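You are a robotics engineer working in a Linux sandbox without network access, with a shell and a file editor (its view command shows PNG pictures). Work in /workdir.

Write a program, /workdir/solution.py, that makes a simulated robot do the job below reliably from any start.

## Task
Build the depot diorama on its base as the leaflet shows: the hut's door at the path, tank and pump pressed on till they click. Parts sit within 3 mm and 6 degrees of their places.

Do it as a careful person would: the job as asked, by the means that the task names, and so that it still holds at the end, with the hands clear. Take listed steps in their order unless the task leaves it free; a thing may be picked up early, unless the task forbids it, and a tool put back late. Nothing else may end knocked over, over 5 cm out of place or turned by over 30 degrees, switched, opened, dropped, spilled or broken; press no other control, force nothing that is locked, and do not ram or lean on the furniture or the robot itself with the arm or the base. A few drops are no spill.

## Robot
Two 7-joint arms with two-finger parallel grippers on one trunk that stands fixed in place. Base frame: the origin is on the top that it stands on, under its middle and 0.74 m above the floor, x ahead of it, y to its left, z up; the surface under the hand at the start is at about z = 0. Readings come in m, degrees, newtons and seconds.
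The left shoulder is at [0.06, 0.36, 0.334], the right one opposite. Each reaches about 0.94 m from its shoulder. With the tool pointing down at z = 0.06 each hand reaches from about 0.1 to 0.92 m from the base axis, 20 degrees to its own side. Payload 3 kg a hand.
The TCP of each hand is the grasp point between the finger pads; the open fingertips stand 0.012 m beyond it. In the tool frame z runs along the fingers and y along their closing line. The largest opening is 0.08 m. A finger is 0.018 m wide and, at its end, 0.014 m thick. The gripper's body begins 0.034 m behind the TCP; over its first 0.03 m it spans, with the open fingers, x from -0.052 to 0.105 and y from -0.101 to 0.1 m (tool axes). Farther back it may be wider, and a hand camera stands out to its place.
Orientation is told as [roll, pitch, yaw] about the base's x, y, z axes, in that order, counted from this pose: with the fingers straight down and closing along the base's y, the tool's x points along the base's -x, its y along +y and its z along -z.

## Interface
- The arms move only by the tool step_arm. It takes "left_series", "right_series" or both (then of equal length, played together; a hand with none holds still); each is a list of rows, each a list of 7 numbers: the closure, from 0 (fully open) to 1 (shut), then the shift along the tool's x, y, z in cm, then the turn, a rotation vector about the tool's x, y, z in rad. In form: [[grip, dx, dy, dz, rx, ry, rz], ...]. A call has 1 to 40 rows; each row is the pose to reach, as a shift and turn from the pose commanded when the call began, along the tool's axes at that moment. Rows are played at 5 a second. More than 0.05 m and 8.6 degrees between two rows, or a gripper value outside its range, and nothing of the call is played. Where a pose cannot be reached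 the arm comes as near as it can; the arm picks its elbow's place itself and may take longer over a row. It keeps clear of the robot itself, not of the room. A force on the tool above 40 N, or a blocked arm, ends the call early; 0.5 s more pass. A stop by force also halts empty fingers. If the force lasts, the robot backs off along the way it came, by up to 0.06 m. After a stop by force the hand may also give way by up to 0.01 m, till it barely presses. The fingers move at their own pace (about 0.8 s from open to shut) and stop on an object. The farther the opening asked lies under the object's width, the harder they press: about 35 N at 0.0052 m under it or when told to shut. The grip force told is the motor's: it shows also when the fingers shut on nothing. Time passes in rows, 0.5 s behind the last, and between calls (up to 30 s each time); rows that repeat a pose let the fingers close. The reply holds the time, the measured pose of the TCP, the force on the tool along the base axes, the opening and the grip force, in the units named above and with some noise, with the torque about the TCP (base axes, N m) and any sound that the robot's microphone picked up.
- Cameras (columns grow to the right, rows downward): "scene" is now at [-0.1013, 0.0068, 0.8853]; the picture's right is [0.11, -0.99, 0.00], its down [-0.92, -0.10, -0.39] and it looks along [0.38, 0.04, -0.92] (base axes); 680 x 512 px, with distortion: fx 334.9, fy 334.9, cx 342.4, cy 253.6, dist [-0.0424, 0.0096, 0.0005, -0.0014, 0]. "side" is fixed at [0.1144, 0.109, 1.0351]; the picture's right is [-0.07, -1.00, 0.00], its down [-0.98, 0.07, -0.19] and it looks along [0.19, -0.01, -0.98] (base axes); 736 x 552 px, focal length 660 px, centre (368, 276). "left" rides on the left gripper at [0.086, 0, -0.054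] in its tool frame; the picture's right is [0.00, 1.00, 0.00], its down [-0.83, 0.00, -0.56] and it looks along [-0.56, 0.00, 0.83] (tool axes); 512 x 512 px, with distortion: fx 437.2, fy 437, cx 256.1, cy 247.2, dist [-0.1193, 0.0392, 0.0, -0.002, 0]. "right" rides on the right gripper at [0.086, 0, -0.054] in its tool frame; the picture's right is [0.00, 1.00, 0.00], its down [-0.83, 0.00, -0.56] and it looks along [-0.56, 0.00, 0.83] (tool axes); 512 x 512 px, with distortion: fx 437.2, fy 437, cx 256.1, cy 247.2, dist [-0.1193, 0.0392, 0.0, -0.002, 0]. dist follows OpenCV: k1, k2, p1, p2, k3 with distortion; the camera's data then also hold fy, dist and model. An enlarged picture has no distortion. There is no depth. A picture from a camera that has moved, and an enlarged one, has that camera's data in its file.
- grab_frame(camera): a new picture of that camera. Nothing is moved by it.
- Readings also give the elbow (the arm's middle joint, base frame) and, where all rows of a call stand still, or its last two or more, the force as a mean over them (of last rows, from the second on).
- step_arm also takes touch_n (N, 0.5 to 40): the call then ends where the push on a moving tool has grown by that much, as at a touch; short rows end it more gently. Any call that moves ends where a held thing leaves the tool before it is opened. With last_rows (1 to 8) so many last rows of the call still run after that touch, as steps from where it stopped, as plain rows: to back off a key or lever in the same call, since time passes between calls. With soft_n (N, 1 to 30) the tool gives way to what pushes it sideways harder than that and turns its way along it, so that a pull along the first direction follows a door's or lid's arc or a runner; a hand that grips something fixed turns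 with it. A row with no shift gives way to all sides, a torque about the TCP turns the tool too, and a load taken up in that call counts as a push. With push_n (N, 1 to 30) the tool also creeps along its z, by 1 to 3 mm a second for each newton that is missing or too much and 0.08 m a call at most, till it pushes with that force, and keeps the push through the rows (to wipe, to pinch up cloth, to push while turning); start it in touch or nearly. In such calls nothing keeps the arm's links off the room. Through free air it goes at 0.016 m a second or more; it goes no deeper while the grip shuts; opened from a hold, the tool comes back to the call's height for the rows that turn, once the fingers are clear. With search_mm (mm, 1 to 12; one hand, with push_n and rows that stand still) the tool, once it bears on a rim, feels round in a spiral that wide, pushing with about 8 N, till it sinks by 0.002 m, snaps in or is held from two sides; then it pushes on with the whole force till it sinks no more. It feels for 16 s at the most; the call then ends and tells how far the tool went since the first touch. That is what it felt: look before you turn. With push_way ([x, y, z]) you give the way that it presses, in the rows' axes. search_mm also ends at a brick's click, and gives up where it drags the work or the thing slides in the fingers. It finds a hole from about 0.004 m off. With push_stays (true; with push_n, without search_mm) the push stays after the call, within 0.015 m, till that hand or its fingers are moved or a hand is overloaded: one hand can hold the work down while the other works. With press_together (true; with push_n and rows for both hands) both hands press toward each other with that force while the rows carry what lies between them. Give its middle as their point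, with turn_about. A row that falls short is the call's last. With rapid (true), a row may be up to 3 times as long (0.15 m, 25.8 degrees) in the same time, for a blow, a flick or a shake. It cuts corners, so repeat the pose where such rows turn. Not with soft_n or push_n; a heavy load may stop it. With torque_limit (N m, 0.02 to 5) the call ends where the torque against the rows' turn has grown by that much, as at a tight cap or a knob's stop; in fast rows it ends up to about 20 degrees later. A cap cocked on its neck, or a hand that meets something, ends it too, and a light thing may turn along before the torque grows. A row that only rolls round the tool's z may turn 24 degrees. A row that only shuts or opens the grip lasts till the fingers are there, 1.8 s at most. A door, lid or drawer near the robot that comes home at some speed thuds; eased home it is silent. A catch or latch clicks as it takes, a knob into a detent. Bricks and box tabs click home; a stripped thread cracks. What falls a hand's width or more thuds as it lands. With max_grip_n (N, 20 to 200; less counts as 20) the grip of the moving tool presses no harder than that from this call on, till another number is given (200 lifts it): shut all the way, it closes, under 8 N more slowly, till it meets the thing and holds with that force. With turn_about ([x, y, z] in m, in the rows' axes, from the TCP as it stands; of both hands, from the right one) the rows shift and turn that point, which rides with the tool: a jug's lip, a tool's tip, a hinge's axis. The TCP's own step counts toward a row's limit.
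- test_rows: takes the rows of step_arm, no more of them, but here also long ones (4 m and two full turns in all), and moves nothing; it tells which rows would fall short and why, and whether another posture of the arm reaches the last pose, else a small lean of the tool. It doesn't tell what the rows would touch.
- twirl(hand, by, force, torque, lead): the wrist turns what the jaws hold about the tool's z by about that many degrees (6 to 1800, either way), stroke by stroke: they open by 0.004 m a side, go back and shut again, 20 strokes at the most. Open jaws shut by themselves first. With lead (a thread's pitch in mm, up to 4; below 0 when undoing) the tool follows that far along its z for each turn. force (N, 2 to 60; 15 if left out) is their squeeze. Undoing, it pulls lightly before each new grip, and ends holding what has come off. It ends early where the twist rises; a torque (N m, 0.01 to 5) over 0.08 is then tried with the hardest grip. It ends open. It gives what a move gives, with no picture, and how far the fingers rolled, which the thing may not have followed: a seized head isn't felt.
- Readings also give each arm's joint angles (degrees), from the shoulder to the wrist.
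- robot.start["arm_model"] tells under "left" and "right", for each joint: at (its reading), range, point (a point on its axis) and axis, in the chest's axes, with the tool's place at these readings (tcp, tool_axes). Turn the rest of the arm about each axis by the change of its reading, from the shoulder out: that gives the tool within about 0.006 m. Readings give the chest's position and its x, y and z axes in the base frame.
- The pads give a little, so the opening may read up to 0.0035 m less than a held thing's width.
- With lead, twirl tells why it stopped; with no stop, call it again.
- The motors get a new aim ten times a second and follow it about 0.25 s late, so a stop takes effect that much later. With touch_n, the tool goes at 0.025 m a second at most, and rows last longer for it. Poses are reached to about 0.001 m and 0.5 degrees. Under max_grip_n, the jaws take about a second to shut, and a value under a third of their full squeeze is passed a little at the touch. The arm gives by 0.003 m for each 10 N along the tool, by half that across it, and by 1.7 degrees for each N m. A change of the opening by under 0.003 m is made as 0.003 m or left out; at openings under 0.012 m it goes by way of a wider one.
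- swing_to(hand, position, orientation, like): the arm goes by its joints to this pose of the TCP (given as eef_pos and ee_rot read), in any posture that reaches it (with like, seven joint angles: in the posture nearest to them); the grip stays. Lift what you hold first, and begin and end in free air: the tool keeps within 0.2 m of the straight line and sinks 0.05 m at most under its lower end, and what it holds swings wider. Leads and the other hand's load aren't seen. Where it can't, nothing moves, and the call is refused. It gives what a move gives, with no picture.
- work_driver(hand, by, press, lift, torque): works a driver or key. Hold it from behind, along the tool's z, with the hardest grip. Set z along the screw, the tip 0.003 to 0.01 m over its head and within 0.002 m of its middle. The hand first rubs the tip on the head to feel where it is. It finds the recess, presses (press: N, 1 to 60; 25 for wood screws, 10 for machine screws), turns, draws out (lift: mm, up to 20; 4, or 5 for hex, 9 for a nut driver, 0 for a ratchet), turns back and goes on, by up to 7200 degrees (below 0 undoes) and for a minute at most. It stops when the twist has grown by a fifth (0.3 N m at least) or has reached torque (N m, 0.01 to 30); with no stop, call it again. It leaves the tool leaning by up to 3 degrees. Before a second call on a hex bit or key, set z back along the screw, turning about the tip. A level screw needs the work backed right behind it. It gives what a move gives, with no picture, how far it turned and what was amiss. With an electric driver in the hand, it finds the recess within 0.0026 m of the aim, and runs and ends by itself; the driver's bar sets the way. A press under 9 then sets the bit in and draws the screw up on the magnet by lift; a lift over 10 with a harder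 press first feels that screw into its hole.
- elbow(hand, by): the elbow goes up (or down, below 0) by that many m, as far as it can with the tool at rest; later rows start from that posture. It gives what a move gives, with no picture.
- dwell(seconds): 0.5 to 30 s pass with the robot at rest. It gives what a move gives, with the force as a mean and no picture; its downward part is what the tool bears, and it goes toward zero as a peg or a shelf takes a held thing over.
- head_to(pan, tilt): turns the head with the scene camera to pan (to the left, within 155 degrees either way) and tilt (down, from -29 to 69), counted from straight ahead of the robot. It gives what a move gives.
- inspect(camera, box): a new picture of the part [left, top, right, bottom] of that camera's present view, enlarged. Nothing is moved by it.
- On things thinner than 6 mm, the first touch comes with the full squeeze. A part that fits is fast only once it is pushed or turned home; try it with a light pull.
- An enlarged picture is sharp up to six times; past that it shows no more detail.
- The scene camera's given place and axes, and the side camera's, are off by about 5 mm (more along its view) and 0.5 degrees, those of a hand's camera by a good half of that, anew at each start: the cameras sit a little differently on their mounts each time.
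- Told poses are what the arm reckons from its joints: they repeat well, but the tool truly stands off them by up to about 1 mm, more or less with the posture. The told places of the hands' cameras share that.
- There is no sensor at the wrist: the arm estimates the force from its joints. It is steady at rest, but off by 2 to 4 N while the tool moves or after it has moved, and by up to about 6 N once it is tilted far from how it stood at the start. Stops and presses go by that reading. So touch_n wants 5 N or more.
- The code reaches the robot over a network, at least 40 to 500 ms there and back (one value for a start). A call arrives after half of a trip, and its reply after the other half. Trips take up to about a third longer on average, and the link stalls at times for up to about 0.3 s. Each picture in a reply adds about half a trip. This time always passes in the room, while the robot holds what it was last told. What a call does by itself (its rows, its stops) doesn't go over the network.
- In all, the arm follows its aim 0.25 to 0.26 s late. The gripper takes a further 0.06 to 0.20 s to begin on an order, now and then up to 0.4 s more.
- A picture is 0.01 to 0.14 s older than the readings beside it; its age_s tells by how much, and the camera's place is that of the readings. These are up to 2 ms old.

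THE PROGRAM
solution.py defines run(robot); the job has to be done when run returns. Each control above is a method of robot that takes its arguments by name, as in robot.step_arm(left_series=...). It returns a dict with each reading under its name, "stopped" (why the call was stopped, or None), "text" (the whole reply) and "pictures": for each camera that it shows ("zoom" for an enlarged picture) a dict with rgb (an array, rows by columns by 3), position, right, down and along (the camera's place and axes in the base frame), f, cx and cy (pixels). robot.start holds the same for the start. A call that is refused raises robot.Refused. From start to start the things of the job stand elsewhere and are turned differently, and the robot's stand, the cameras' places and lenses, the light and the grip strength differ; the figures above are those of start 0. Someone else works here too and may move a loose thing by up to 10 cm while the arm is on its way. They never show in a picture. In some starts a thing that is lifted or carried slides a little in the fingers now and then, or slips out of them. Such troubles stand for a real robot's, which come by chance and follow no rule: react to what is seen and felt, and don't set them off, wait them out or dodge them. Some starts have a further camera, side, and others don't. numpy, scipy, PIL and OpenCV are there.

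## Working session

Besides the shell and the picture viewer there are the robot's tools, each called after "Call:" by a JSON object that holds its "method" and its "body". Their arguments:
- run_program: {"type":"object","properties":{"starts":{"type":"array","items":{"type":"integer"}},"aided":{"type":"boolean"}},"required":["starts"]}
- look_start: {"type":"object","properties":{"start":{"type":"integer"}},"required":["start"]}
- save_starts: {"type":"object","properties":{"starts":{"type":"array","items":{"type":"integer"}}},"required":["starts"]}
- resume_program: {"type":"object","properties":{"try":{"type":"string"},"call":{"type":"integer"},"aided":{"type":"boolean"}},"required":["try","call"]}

Start 0 reads:
clock: 0.0
left_eef_pos: [0.603, 0.3444, 0.3243]
left_ee_rot: [0.1, -0.1, -0.1]
left_force: [0.0, 0.0, 0.0]
left_torque: [0.0, 0.0, 0.0]
left_opening: 0.08
left_grasp_force: 0.0
left_joint angles: [2.0, -0.3, -0.4, 120.2, -0.1, 60.1, 1.6]
left_elbow: [0.141, 0.3581, 0.651]
right_eef_pos: [0.5578, -0.1437, 0.3288]
right_ee_rot: [0.0, 0.0, 0.0]
right_force: [0.0, 0.0, 0.0]
right_torque: [0.0, 0.0, 0.0]
right_opening: 0.08
right_grasp_force: 0.0
right_joint angles: [18.8, -0.5, 4.7, 119.7, 0.0, 60.8, 23.5]
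right_elbow: [0.1329, -0.3282, 0.6508]
chest position: [0.0001, 0.0001, 0.334]
chest axes: [[1.0, -0.0004, 0.0], [0.0004, 1.0, 0.0], [0.0, 0.0, 1.0]]
head pan, tilt: [6.5, 67.4]
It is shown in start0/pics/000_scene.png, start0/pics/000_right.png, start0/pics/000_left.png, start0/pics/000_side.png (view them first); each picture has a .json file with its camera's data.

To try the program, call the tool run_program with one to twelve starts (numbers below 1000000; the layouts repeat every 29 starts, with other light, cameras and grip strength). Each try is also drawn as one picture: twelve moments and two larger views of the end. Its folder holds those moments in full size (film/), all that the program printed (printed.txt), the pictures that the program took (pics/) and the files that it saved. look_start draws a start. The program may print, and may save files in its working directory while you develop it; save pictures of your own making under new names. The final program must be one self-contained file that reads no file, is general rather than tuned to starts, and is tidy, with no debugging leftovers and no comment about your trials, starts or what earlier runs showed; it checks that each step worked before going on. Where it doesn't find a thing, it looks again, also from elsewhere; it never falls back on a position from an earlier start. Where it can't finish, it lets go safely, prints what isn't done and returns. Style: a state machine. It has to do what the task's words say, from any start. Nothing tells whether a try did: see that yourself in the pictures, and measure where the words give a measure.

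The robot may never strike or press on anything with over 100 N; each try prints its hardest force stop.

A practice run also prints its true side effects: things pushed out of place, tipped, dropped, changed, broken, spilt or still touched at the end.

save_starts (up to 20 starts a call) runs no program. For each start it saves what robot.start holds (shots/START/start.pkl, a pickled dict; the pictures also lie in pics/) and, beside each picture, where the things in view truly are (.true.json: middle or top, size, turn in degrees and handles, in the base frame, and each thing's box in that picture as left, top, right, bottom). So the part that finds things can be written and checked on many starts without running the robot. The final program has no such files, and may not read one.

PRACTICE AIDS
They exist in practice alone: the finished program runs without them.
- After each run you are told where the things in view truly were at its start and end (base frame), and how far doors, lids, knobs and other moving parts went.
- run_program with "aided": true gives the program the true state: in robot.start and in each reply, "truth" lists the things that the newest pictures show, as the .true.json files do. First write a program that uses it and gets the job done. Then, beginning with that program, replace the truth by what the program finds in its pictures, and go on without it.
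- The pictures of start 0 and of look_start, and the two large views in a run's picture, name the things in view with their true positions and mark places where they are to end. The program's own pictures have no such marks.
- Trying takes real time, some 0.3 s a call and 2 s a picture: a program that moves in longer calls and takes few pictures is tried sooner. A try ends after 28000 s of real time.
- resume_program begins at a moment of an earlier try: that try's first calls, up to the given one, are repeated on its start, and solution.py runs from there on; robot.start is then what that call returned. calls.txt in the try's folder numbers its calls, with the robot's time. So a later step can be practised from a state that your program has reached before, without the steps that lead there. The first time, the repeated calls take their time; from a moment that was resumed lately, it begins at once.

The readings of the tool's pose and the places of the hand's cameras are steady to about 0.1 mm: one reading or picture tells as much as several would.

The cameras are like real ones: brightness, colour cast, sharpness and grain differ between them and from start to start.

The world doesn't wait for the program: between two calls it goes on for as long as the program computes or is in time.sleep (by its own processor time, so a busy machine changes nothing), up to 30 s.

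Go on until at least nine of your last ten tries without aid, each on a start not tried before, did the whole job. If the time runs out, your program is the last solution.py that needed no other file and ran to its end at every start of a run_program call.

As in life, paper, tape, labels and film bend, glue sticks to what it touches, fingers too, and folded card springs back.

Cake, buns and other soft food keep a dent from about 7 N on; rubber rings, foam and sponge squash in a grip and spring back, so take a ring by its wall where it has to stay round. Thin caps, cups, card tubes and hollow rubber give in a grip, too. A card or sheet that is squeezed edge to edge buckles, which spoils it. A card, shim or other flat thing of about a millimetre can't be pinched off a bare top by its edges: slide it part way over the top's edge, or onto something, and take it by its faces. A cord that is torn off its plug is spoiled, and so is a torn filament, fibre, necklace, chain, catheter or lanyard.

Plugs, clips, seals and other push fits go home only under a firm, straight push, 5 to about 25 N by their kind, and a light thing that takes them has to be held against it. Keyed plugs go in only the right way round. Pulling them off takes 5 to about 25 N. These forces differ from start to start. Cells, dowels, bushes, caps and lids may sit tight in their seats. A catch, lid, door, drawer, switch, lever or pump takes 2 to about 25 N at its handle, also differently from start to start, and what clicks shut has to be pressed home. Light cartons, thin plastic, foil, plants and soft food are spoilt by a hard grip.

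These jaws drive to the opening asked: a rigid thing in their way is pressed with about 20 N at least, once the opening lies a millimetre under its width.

```bash
cd /workdir; ls -laR . | head -50; cat start0/pics/*.json; nproc; free -g; python3 -c "import cv2,scipy,numpy;print(cv2.__version__,scipy.__version__,numpy.__version__)"
```

```text
.:
total 16
drwxr-xr-x  4 agent agent 4096 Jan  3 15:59 .
drwxr-xr-x 22 root  root  4096 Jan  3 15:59 ..
drwxr-xr-x  2 agent agent 4096 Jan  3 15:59 pics
drwxr-xr-x  3 agent agent 4096 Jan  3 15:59 start0

./pics:
total 8
drwxr-xr-x 2 agent agent 4096 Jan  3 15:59 .
drwxr-xr-x 4 agent agent 4096 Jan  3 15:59 ..

./start0:
total 12
drwxr-xr-x 3 agent agent 4096 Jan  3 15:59 .
drwxr-xr-x 4 agent agent 4096 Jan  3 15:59 ..
drwxr-xr-x 2 agent agent 4096 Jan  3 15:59 pics

./start0/pics:
total 1684
drwxr-xr-x 2 agent agent   4096 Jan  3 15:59 .
drwxr-xr-x 3 agent agent   4096 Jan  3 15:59 ..
-rw-r--r-- 1 agent agent    269 Jan  1  1970 000_left.json
-rw-r--r-- 1 agent agent 286166 Jan  1  1970 000_left.png
-rw-r--r-- 1 agent agent    271 Jan  1  1970 000_right.json
-rw-r--r-- 1 agent agent 312082 Jan  1  1970 000_right.png
-rw-r--r-- 1 agent agent    278 Jan  1  1970 000_scene.json
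-rw-r--r-- 1 agent agent 436227 Jan  1  1970 000_scene.png
-rw-r--r-- 1 agent agent    197 Jan  1  1970 000_side.json
-rw-r--r-- 1 agent agent 655496 Jan  1  1970 000_side.png
{"position": [0.5183, 0.3452, 0.3779], "right": [0.002, 1.0, 0.0034], "down": [0.8262, -0.0035, 0.5633], "along": [0.5634, 0.0017, -0.8262], "f": 437.2, "cx": 256.1, "cy": 247.2, "fy": 437.0, "dist": [-0.1193, 0.0392, 0.0, -0.002, 0], "model": "radial", "age_s": 0.016}{"position": [0.4722, -0.1438, 0.3824], "right": [0.0003, 1.0, 0.0018], "down": [0.8273, -0.0012, 0.5618], "along": [0.5618, 0.0014, -0.8273], "f": 437.2, "cx": 256.1, "cy": 247.2, "fy": 437.0, "dist": [-0.1193, 0.0392, 0.0, -0.002, 0], "model": "radial", "age_s": 0.024}{"position": [-0.1013, 0.0068, 0.8853], "right": [0.1135, -0.9935, 0.0], "down": [-0.9169, -0.1047, -0.3851], "along": [0.3826, 0.0437, -0.9229], "f": 334.9, "cx": 342.4, "cy": 253.6, "fy": 334.9, "dist": [-0.0424, 0.0096, 0.0005, -0.0014, 0], "model": "radial", "age_s": 0.048}{"position": [0.1144, 0.109, 1.0351], "right": [-0.069, -0.9976, 0.0], "down": [-0.9787, 0.0677, -0.1937], "along": [0.1932, -0.0134, -0.9811], "f": 659.8, "cx": 368.0, "cy": 276.0, "age_s": 0.112}2
               total        used        free      shared  buff/cache   available
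Mem:               3           0           3           0           0           3
Swap:              0           0           0
4.12.0 1.16.1 2.3.5
```

View /workdir/start0/pics/000_scene.png

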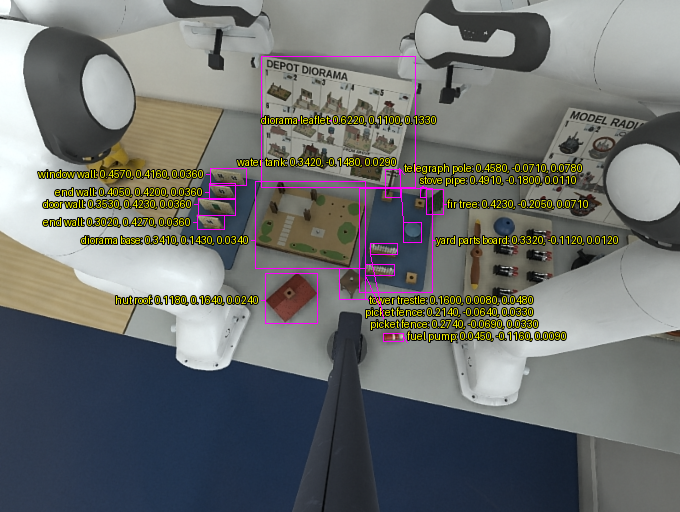

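View /workdir/start0/pics/000_right.png

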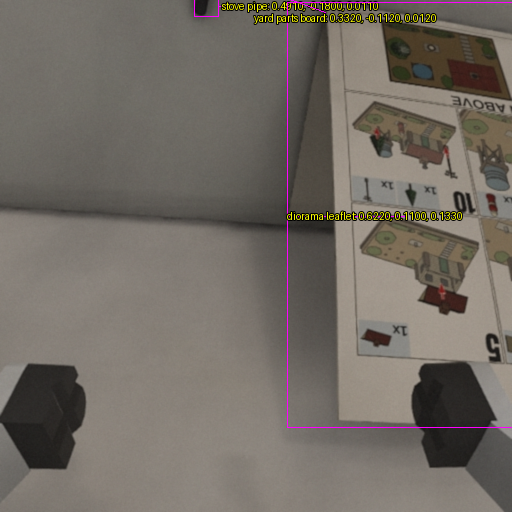

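View /workdir/start0/pics/000_left.png

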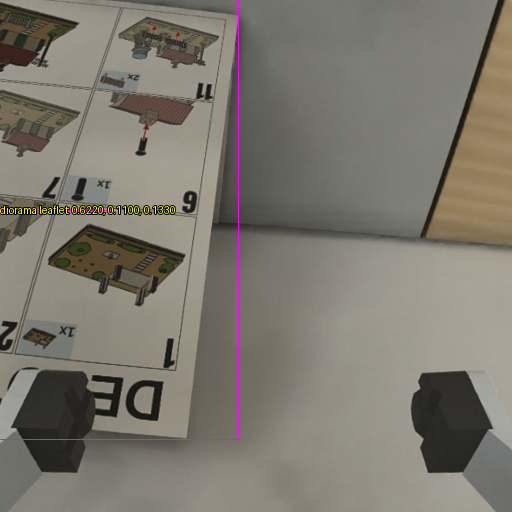

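View /workdir/start0/pics/000_side.png

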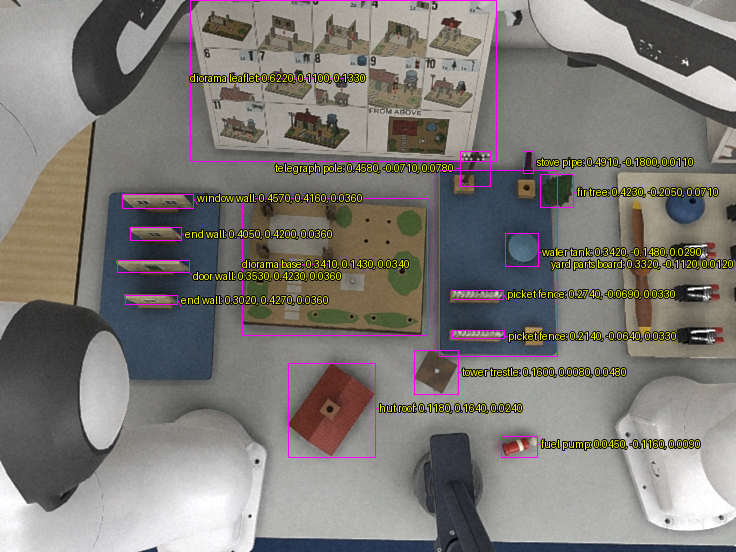

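Call:
{"method": "save_starts", "body": {"starts": [0,1,2,3,4,5,6,7,8,9,10,11,12,13,14,15,16,17,18,19]}}

```text
shots/0: start.pkl, pics/000_scene.true.json, pics/000_right.true.json, pics/000_left.true.json, pics/000_side.true.json
shots/1: start.pkl, pics/000_scene.true.json, pics/000_right.true.json, pics/000_left.true.json, pics/000_side.true.json
shots/2: start.pkl, pics/000_scene.true.json, pics/000_right.true.json, pics/000_left.true.json, pics/000_side.true.json
shots/3: start.pkl, pics/000_scene.true.json, pics/000_right.true.json, pics/000_left.true.json, pics/000_side.true.json
shots/4: start.pkl, pics/000_scene.true.json, pics/000_right.true.json, pics/000_left.true.json, pics/000_side.true.json
shots/5: start.pkl, pics/000_scene.true.json, pics/000_right.true.json, pics/000_left.true.json, pics/000_side.true.json
shots/6: start.pkl, pics/000_scene.true.json, pics/000_right.true.json, pics/000_left.true.json, pics/000_side.true.json
shots/7: start.pkl, pics/000_scene.true.json, pics/000_right.true.json, pics/000_left.true.json, pics/000_side.true.json
shots/8: start.pkl, pics/000_scene.true.json, pics/000_right.true.json, pics/000_left.true.json, pics/000_side.true.json
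shots/9: start.pkl, pics/000_scene.true.json, pics/000_right.true.json, pics/000_left.true.json, pics/000_side.true.json
shots/10: start.pkl, pics/000_scene.true.json, pics/000_right.true.json, pics/000_left.true.json, pics/000_side.true.json
shots/11: start.pkl, pics/000_scene.true.json, pics/000_right.true.json, pics/000_left.true.json, pics/000_side.true.json
shots/12: start.pkl, pics/000_scene.true.json, pics/000_right.true.json, pics/000_left.true.json, pics/000_side.true.json
shots/13: start.pkl, pics/000_scene.true.json, pics/000_right.true.json, pics/000_left.true.json, pics/000_side.true.json
shots/14: start.pkl, pics/000_scene.true.json, pics/000_right.true.json, pics/000_left.true.json, pics/000_side.true.json
shots/15: start.pkl, pics/000_scene.true.json, pics/000_right.true.json, pics/000_left.true.json, pics/000_side.true.json
shots/16: start.pkl, pics/000_scene.true.json, pics/000_right.true.json, pics/000_left.true.json, pics/000_side.true.json
shots/17: start.pkl, pics/000_scene.true.json, pics/000_right.true.json, pics/000_left.true.json, pics/000_side.true.json
shots/18: start.pkl, pics/000_scene.true.json, pics/000_right.true.json, pics/000_left.true.json, pics/000_side.true.json
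shots/19: start.pkl, pics/000_scene.true.json, pics/000_right.true.json, pics/000_left.true.json, pics/000_side.true.json
```

Call:
{"method": "look_start", "body": {"start": 1}}

```text
clock: 0.0
left_eef_pos: [0.3984, 0.5409, 0.2463]
left_ee_rot: [0.0, 0.0, 0.0]
left_force: [0.0, 0.0, 0.0]
left_torque: [0.0, 0.0, 0.0]
left_opening: 0.0799
left_grasp_force: 0.0
left_joint angles: [-29.9, -21.6, 1.8, 155.1, 0.9, 46.5, -28.8]
left_elbow: [0.027, 0.3381, 0.6581]
right_eef_pos: [0.6255, 0.0096, 0.2514]
right_ee_rot: [-0.1, 0.1, 0.0]
right_force: [0.0, 0.0, 0.0]
right_torque: [0.0, 0.0, 0.0]
right_opening: 0.0799
right_grasp_force: 0.0
right_joint angles: [29.4, 26.5, 4.6, 93.7, -2.4, 60.0, 34.7]
right_elbow: [0.244, -0.249, 0.58]
chest position: [0.0, 0.0001, 0.3339]
chest axes: [[1.0, -0.0004, 0.0], [0.0004, 1.0, 0.0], [0.0, 0.0, 1.0]]
head pan, tilt: [32.6, 62.5]
pictures: runs/002_start1/pics/000_scene.png, runs/002_start1/pics/000_right.png, runs/002_start1/pics/000_left.png, runs/002_start1/pics/000_side.png
```

Call:
{"method": "save_starts", "body": {"starts": [20,21,22,23,24,25,26,27,28,29,30,31,32,33,34,35,36,37,38,39]}}

```text
shots/20: start.pkl, pics/000_scene.true.json, pics/000_right.true.json, pics/000_left.true.json, pics/000_side.true.json
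shots/21: start.pkl, pics/000_scene.true.json, pics/000_right.true.json, pics/000_left.true.json, pics/000_side.true.json
shots/22: start.pkl, pics/000_scene.true.json, pics/000_right.true.json, pics/000_left.true.json, pics/000_side.true.json
shots/23: start.pkl, pics/000_scene.true.json, pics/000_right.true.json, pics/000_left.true.json, pics/000_side.true.json
shots/24: start.pkl, pics/000_scene.true.json, pics/000_right.true.json, pics/000_left.true.json, pics/000_side.true.json
shots/25: start.pkl, pics/000_scene.true.json, pics/000_right.true.json, pics/000_left.true.json, pics/000_side.true.json
shots/26: start.pkl, pics/000_scene.true.json, pics/000_right.true.json, pics/000_left.true.json, pics/000_side.true.json
shots/27: start.pkl, pics/000_scene.true.json, pics/000_right.true.json, pics/000_left.true.json, pics/000_side.true.json
shots/28: start.pkl, pics/000_scene.true.json, pics/000_right.true.json, pics/000_left.true.json, pics/000_side.true.json
shots/29: start.pkl, pics/000_scene.true.json, pics/000_right.true.json, pics/000_left.true.json, pics/000_side.true.json
shots/30: start.pkl, pics/000_scene.true.json, pics/000_right.true.json, pics/000_left.true.json, pics/000_side.true.json
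shots/31: start.pkl, pics/000_scene.true.json, pics/000_right.true.json, pics/000_left.true.json, pics/000_side.true.json
shots/32: start.pkl, pics/000_scene.true.json, pics/000_right.true.json, pics/000_left.true.json, pics/000_side.true.json
shots/33: start.pkl, pics/000_scene.true.json, pics/000_right.true.json, pics/000_left.true.json, pics/000_side.true.json
shots/34: start.pkl, pics/000_scene.true.json, pics/000_right.true.json, pics/000_left.true.json, pics/000_side.true.json
shots/35: start.pkl, pics/000_scene.true.json, pics/000_right.true.json, pics/000_left.true.json, pics/000_side.true.json
shots/36: start.pkl, pics/000_scene.true.json, pics/000_right.true.json, pics/000_left.true.json, pics/000_side.true.json
shots/37: start.pkl, pics/000_scene.true.json, pics/000_right.true.json, pics/000_left.true.json, pics/000_side.true.json
shots/38: start.pkl, pics/000_scene.true.json, pics/000_right.true.json, pics/000_left.true.json, pics/000_side.true.json
shots/39: start.pkl, pics/000_scene.true.json, pics/000_right.true.json, pics/000_left.true.json, pics/000_side.true.json
```

```bash
cd /workdir; ls shots/0 shots/0/pics; cat shots/0/pics/000_side.true.json; echo; python3 -c "
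import pickle
d=pickle.load(open('shots/0/start.pkl','rb'))
for k,v in d.items():
    if k=='pictures':
        for c,p in v.items(): print(c,{a:(b if a!='rgb' else b.shape) for a,b in p.items()})
    else: print(k,repr(v))
"
```

```text
shots/0:
pics
start.pkl

shots/0/pics:
000_left.json
000_left.png
000_left.true.json
000_right.json
000_right.png
000_right.true.json
000_scene.json
000_scene.png
000_scene.true.json
000_side.json
000_side.png
000_side.true.json
{"time_s": 0.0, "things": [{"name": "diorama base", "centre": [0.341, 0.143, 0.034], "size": [0.28, 0.204, 0.068], "yaw": -98.0, "tilt": 0, "foot_top_z": [0.0, 0.068], "box": [242, 198, 427, 335]}, {"name": "door wall", "centre": [0.353, 0.423, 0.036], "size": [0.094, 0.005, 0.056], "yaw": -94.0, "tilt": 0, "foot_top_z": [0.008, 0.064], "box": [117, 260, 189, 272]}, {"name": "window wall", "centre": [0.457, 0.416, 0.036], "size": [0.094, 0.005, 0.056], "yaw": -94.0, "tilt": 0, "foot_top_z": [0.008, 0.064], "box": [122, 194, 193, 208]}, {"name": "end wall", "centre": [0.302, 0.427, 0.036], "size": [0.062, 0.005, 0.056], "yaw": -94.0, "tilt": 0, "foot_top_z": [0.008, 0.064], "box": [125, 295, 177, 304]}, {"name": "end wall", "centre": [0.405, 0.42, 0.036], "size": [0.062, 0.005, 0.056], "yaw": -94.0, "tilt": 0, "foot_top_z": [0.008, 0.064], "box": [130, 227, 181, 240]}, {"name": "hut roof", "centre": [0.118, 0.164, 0.024], "size": [0.11, 0.078, 0.048], "yaw": 141.0, "tilt": 0, "foot_top_z": [0.0, 0.048], "box": [288, 363, 375, 457]}, {"name": "stove pipe", "centre": [0.491, -0.18, 0.011], "size": [0.016, 0.016, 0.041], "yaw": 25.0, "tilt": 71, "foot_top_z": [-0.005, 0.027], "box": [523, 151, 533, 173]}, {"name": "tower trestle", "centre": [0.16, 0.008, 0.048], "size": [0.046, 0.046, 0.095], "yaw": 146.0, "tilt": 0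, "foot_top_z": [0.0, 0.095], "box": [414, 350, 458, 394]}, {"name": "telegraph pole", "centre": [0.458, -0.071, 0.078], "size": [0.04, 0.008, 0.14], "yaw": -95.0, "tilt": 0, "foot_top_z": [0.008, 0.148], "box": [460, 151, 490, 186]}, {"name": "fir tree", "centre": [0.423, -0.205, 0.071], "size": [0.048, 0.048, 0.126], "yaw": 12.0, "tilt": 0, "foot_top_z": [0.008, 0.134], "box": [540, 174, 573, 207]}, {"name": "picket fence", "centre": [0.214, -0.064, 0.033], "size": [0.074, 0.006, 0.05], "yaw": -95.0, "tilt": 0, "foot_top_z": [0.008, 0.058], "box": [452, 330, 504, 338]}, {"name": "picket fence", "centre": [0.274, -0.069, 0.033], "size": [0.074, 0.006, 0.05], "yaw": -95.0, "tilt": 0, "foot_top_z": [0.008, 0.058], "box": [451, 290, 503, 299]}, {"name": "water tank", "centre": [0.342, -0.148, 0.029], "size": [0.046, 0.046, 0.042], "yaw": 160.0, "tilt": 0, "foot_top_z": [0.008, 0.05], "box": [505, 233, 538, 266]}, {"name": "fuel pump", "centre": [0.045, -0.116, 0.009], "size": [0.02, 0.02, 0.051], "yaw": -166.0, "tilt": 91, "foot_top_z": [-0.004, 0.023], "box": [501, 436, 537, 457]}, {"name": "diorama leaflet", "centre": [0.622, 0.11, 0.133], "size": [0.42, 0.193, 0.265], "yaw": -97.0, "tilt": 0, "foot_top_z": [0.0, 0.265], "box": [190, 0, 496, 161]}, {"name": "yard parts board", "centre": [0.332, -0.112, 0.012], "size": [0.18, 0.3, 0.024], "yaw": -95.0, "tilt": 0, "foot_top_z": [0.0, 0.024], "box": [439, 170, 557, 356]}]}
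stopped None
text 'clock: 0.0\nleft_eef_pos: [0.603, 0.3444, 0.3243]\nleft_ee_rot: [0.1, -0.1, -0.1]\nleft_force: [0.0, 0.0, 0.0]\nleft_torque: [0.0, 0.0, 0.0]\nleft_opening: 0.08\nleft_grasp_force: 0.0\nleft_joint angles: [2.0, -0.3, -0.4, 120.2, -0.1, 60.1, 1.6]\nleft_elbow: [0.141, 0.3581, 0.651]\nright_eef_pos: [0.5578, -0.1437, 0.3288]\nright_ee_rot: [0.0, 0.0, 0.0]\nright_force: [0.0, 0.0, 0.0]\nright_torque: [0.0, 0.0, 0.0]\nright_opening: 0.08\nright_grasp_force: 0.0\nright_joint angles: [18.8, -0.5, 4.7, 119.7, 0.0, 60.8, 23.5]\nright_elbow: [0.1329, -0.3282, 0.6508]\nchest position: [0.0001, 0.0001, 0.334]\nchest axes: [[1.0, -0.0004, 0.0], [0.0004, 1.0, 0.0], [0.0, 0.0, 1.0]]\nhead pan, tilt: [6.5, 67.4]'
clock 0.0
left_eef_pos [0.603, 0.3444, 0.3243]
left_ee_rot [0.1, -0.1, -0.1]
left_force [0.0, 0.0, 0.0]
left_torque [0.0, 0.0, 0.0]
left_opening 0.08
left_grasp_force 0.0
left_joint angles [2.0, -0.3, -0.4, 120.2, -0.1, 60.1, 1.6]
left_elbow [0.141, 0.3581, 0.651]
right_eef_pos [0.5578, -0.1437, 0.3288]
right_ee_rot [0.0, 0.0, 0.0]
right_force [0.0, 0.0, 0.0]
right_torque [0.0, 0.0, 0.0]
right_opening 0.08
right_grasp_force 0.0
right_joint angles [18.8, -0.5, 4.7, 119.7, 0.0, 60.8, 23.5]
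right_elbow [0.1329, -0.3282, 0.6508]
chest position [0.0001, 0.0001, 0.334]
chest axes [[1.0, -0.0004, 0.0], [0.0004, 1.0, 0.0], [0.0, 0.0, 1.0]]
head pan, tilt [6.5, 67.4]
scene {'position': array([-0.1013,  0.0068,  0.8853]), 'right': array([ 0.1135, -0.9935,  0.    ]), 'down': array([-0.9169, -0.1047, -0.3851]), 'along': array([ 0.3826,  0.0437, -0.9229]), 'f': 334.9, 'cx': 342.4, 'cy': 253.6, 'fy': 334.9, 'dist': array([-0.0424,  0.0096,  0.0005, -0.0014,  0.    ]), 'model': 'radial', 'age_s': 0.048, 'rgb': (512, 680, 3)}
right {'position': array([ 0.4722, -0.1438,  0.3824]), 'right': array([3.0e-04, 1.0e+00, 1.8e-03]), 'down': array([ 0.8273, -0.0012,  0.5618]), 'along': array([ 0.5618,  0.0014, -0.8273]), 'f': 437.2, 'cx': 256.1, 'cy': 247.2, 'fy': 437.0, 'dist': array([-0.1193,  0.0392,  0.    , -0.002 ,  0.    ]), 'model': 'radial', 'age_s': 0.024, 'rgb': (512, 512, 3)}
left {'position': array([0.5183, 0.3452, 0.3779]), 'right': array([0.002 , 1.    , 0.0034]), 'down': array([ 0.8262, -0.0035,  0.5633]), 'along': array([ 0.5634,  0.0017, -0.8262]), 'f': 437.2, 'cx': 256.1, 'cy': 247.2, 'fy': 437.0, 'dist': array([-0.1193,  0.0392,  0.    , -0.002 ,  0.    ]), 'model': 'radial', 'age_s': 0.016, 'rgb': (512, 512, 3)}
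side {'position': array([0.1144, 0.109 , 1.0351]), 'right': array([-0.069 , -0.9976,  0.    ]), 'down': array([-0.9787,  0.0677, -0.1937]), 'along': array([ 0.1932, -0.0134, -0.9811]), 'f': 659.8, 'cx': 368.0, 'cy': 276.0, 'age_s': 0.112, 'rgb': (552, 736, 3)}
arm_model {'left': {'at': [2.02, -0.33, -0.36, 120.16, -0.12, 60.09, 1.61], 'range': [[-164.0, 164.0], [-99.0, 99.0], [-164.0, 164.0], [6.0, 174.0], [-164.0, 164.0], [-33.0, 179.0], [-209.0, 119.0]], 'point': [[0.06, 0.36, 0.0], [0.06, 0.36, 0.0], [0.0582, 0.3601, 0.316], [0.1406, 0.3577, 0.3165], [0.5146, 0.3468, 0.1971], [0.5146, 0.3468, 0.1971], [0.6028, 0.3443, 0.0902]], 'axis': [[0.0, 0.0, -1.0], [0.0353, 0.9994, 0.0], [0.0058, -0.0002, -1.0], [0.0291, 0.9996, 0.0], [-0.8672, 0.0252, 0.4973], [0.0301, 0.9995, 0.0018], [-0.0016, -0.0018, 1.0]], 'slides': [False, False, False, False, False, False, False], 'tcp': [0.6029, 0.3445, -0.0098], 'tool_axes': [[-1.0, 0.002, -0.0016], [0.002, 1.0, 0.0018], [0.0016, 0.0018, -1.0]]}, 'right': {'at': [18.82, -0.54, 4.68, 119.7, 0.05, 60.83, 23.48], 'range': [[-164.0, 164.0], [-99.0, 99.0], [-164.0, 164.0], [6.0, 174.0], [-164.0, 164.0], [-33.0, 179.0], [-209.0, 119.0]], 'point': [[0.06, -0.36, 0.0], [0.06, -0.36, 0.0], [0.0572, -0.361, 0.316], [0.1329, -0.3281, 0.3168], [0.4773, -0.1784, 0.2017], [0.4773, -0.1784, 0.2017], [0.558, -0.1434, 0.0947]], 'axis': [[0.0, 0.0, 1.0], [-0.3226, 0.9465, 0.0], [-0.0089, -0.003, 1.0], [-0.3987, 0.9171, -0.0008], [0.8009, 0.3478, -0.4873], [-0.3983, 0.9172, 0.0], [0.0001, 0.0, -1.0]], 'slides': [False, False, False, False, False, False, False], 'tcp': [0.558, -0.1434, -0.0053], 'tool_axes': [[-1.0, 0.0, -0.0001], [0.0, 1.0, 0.0], [0.0001, 0.0, -1.0]]}}
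```

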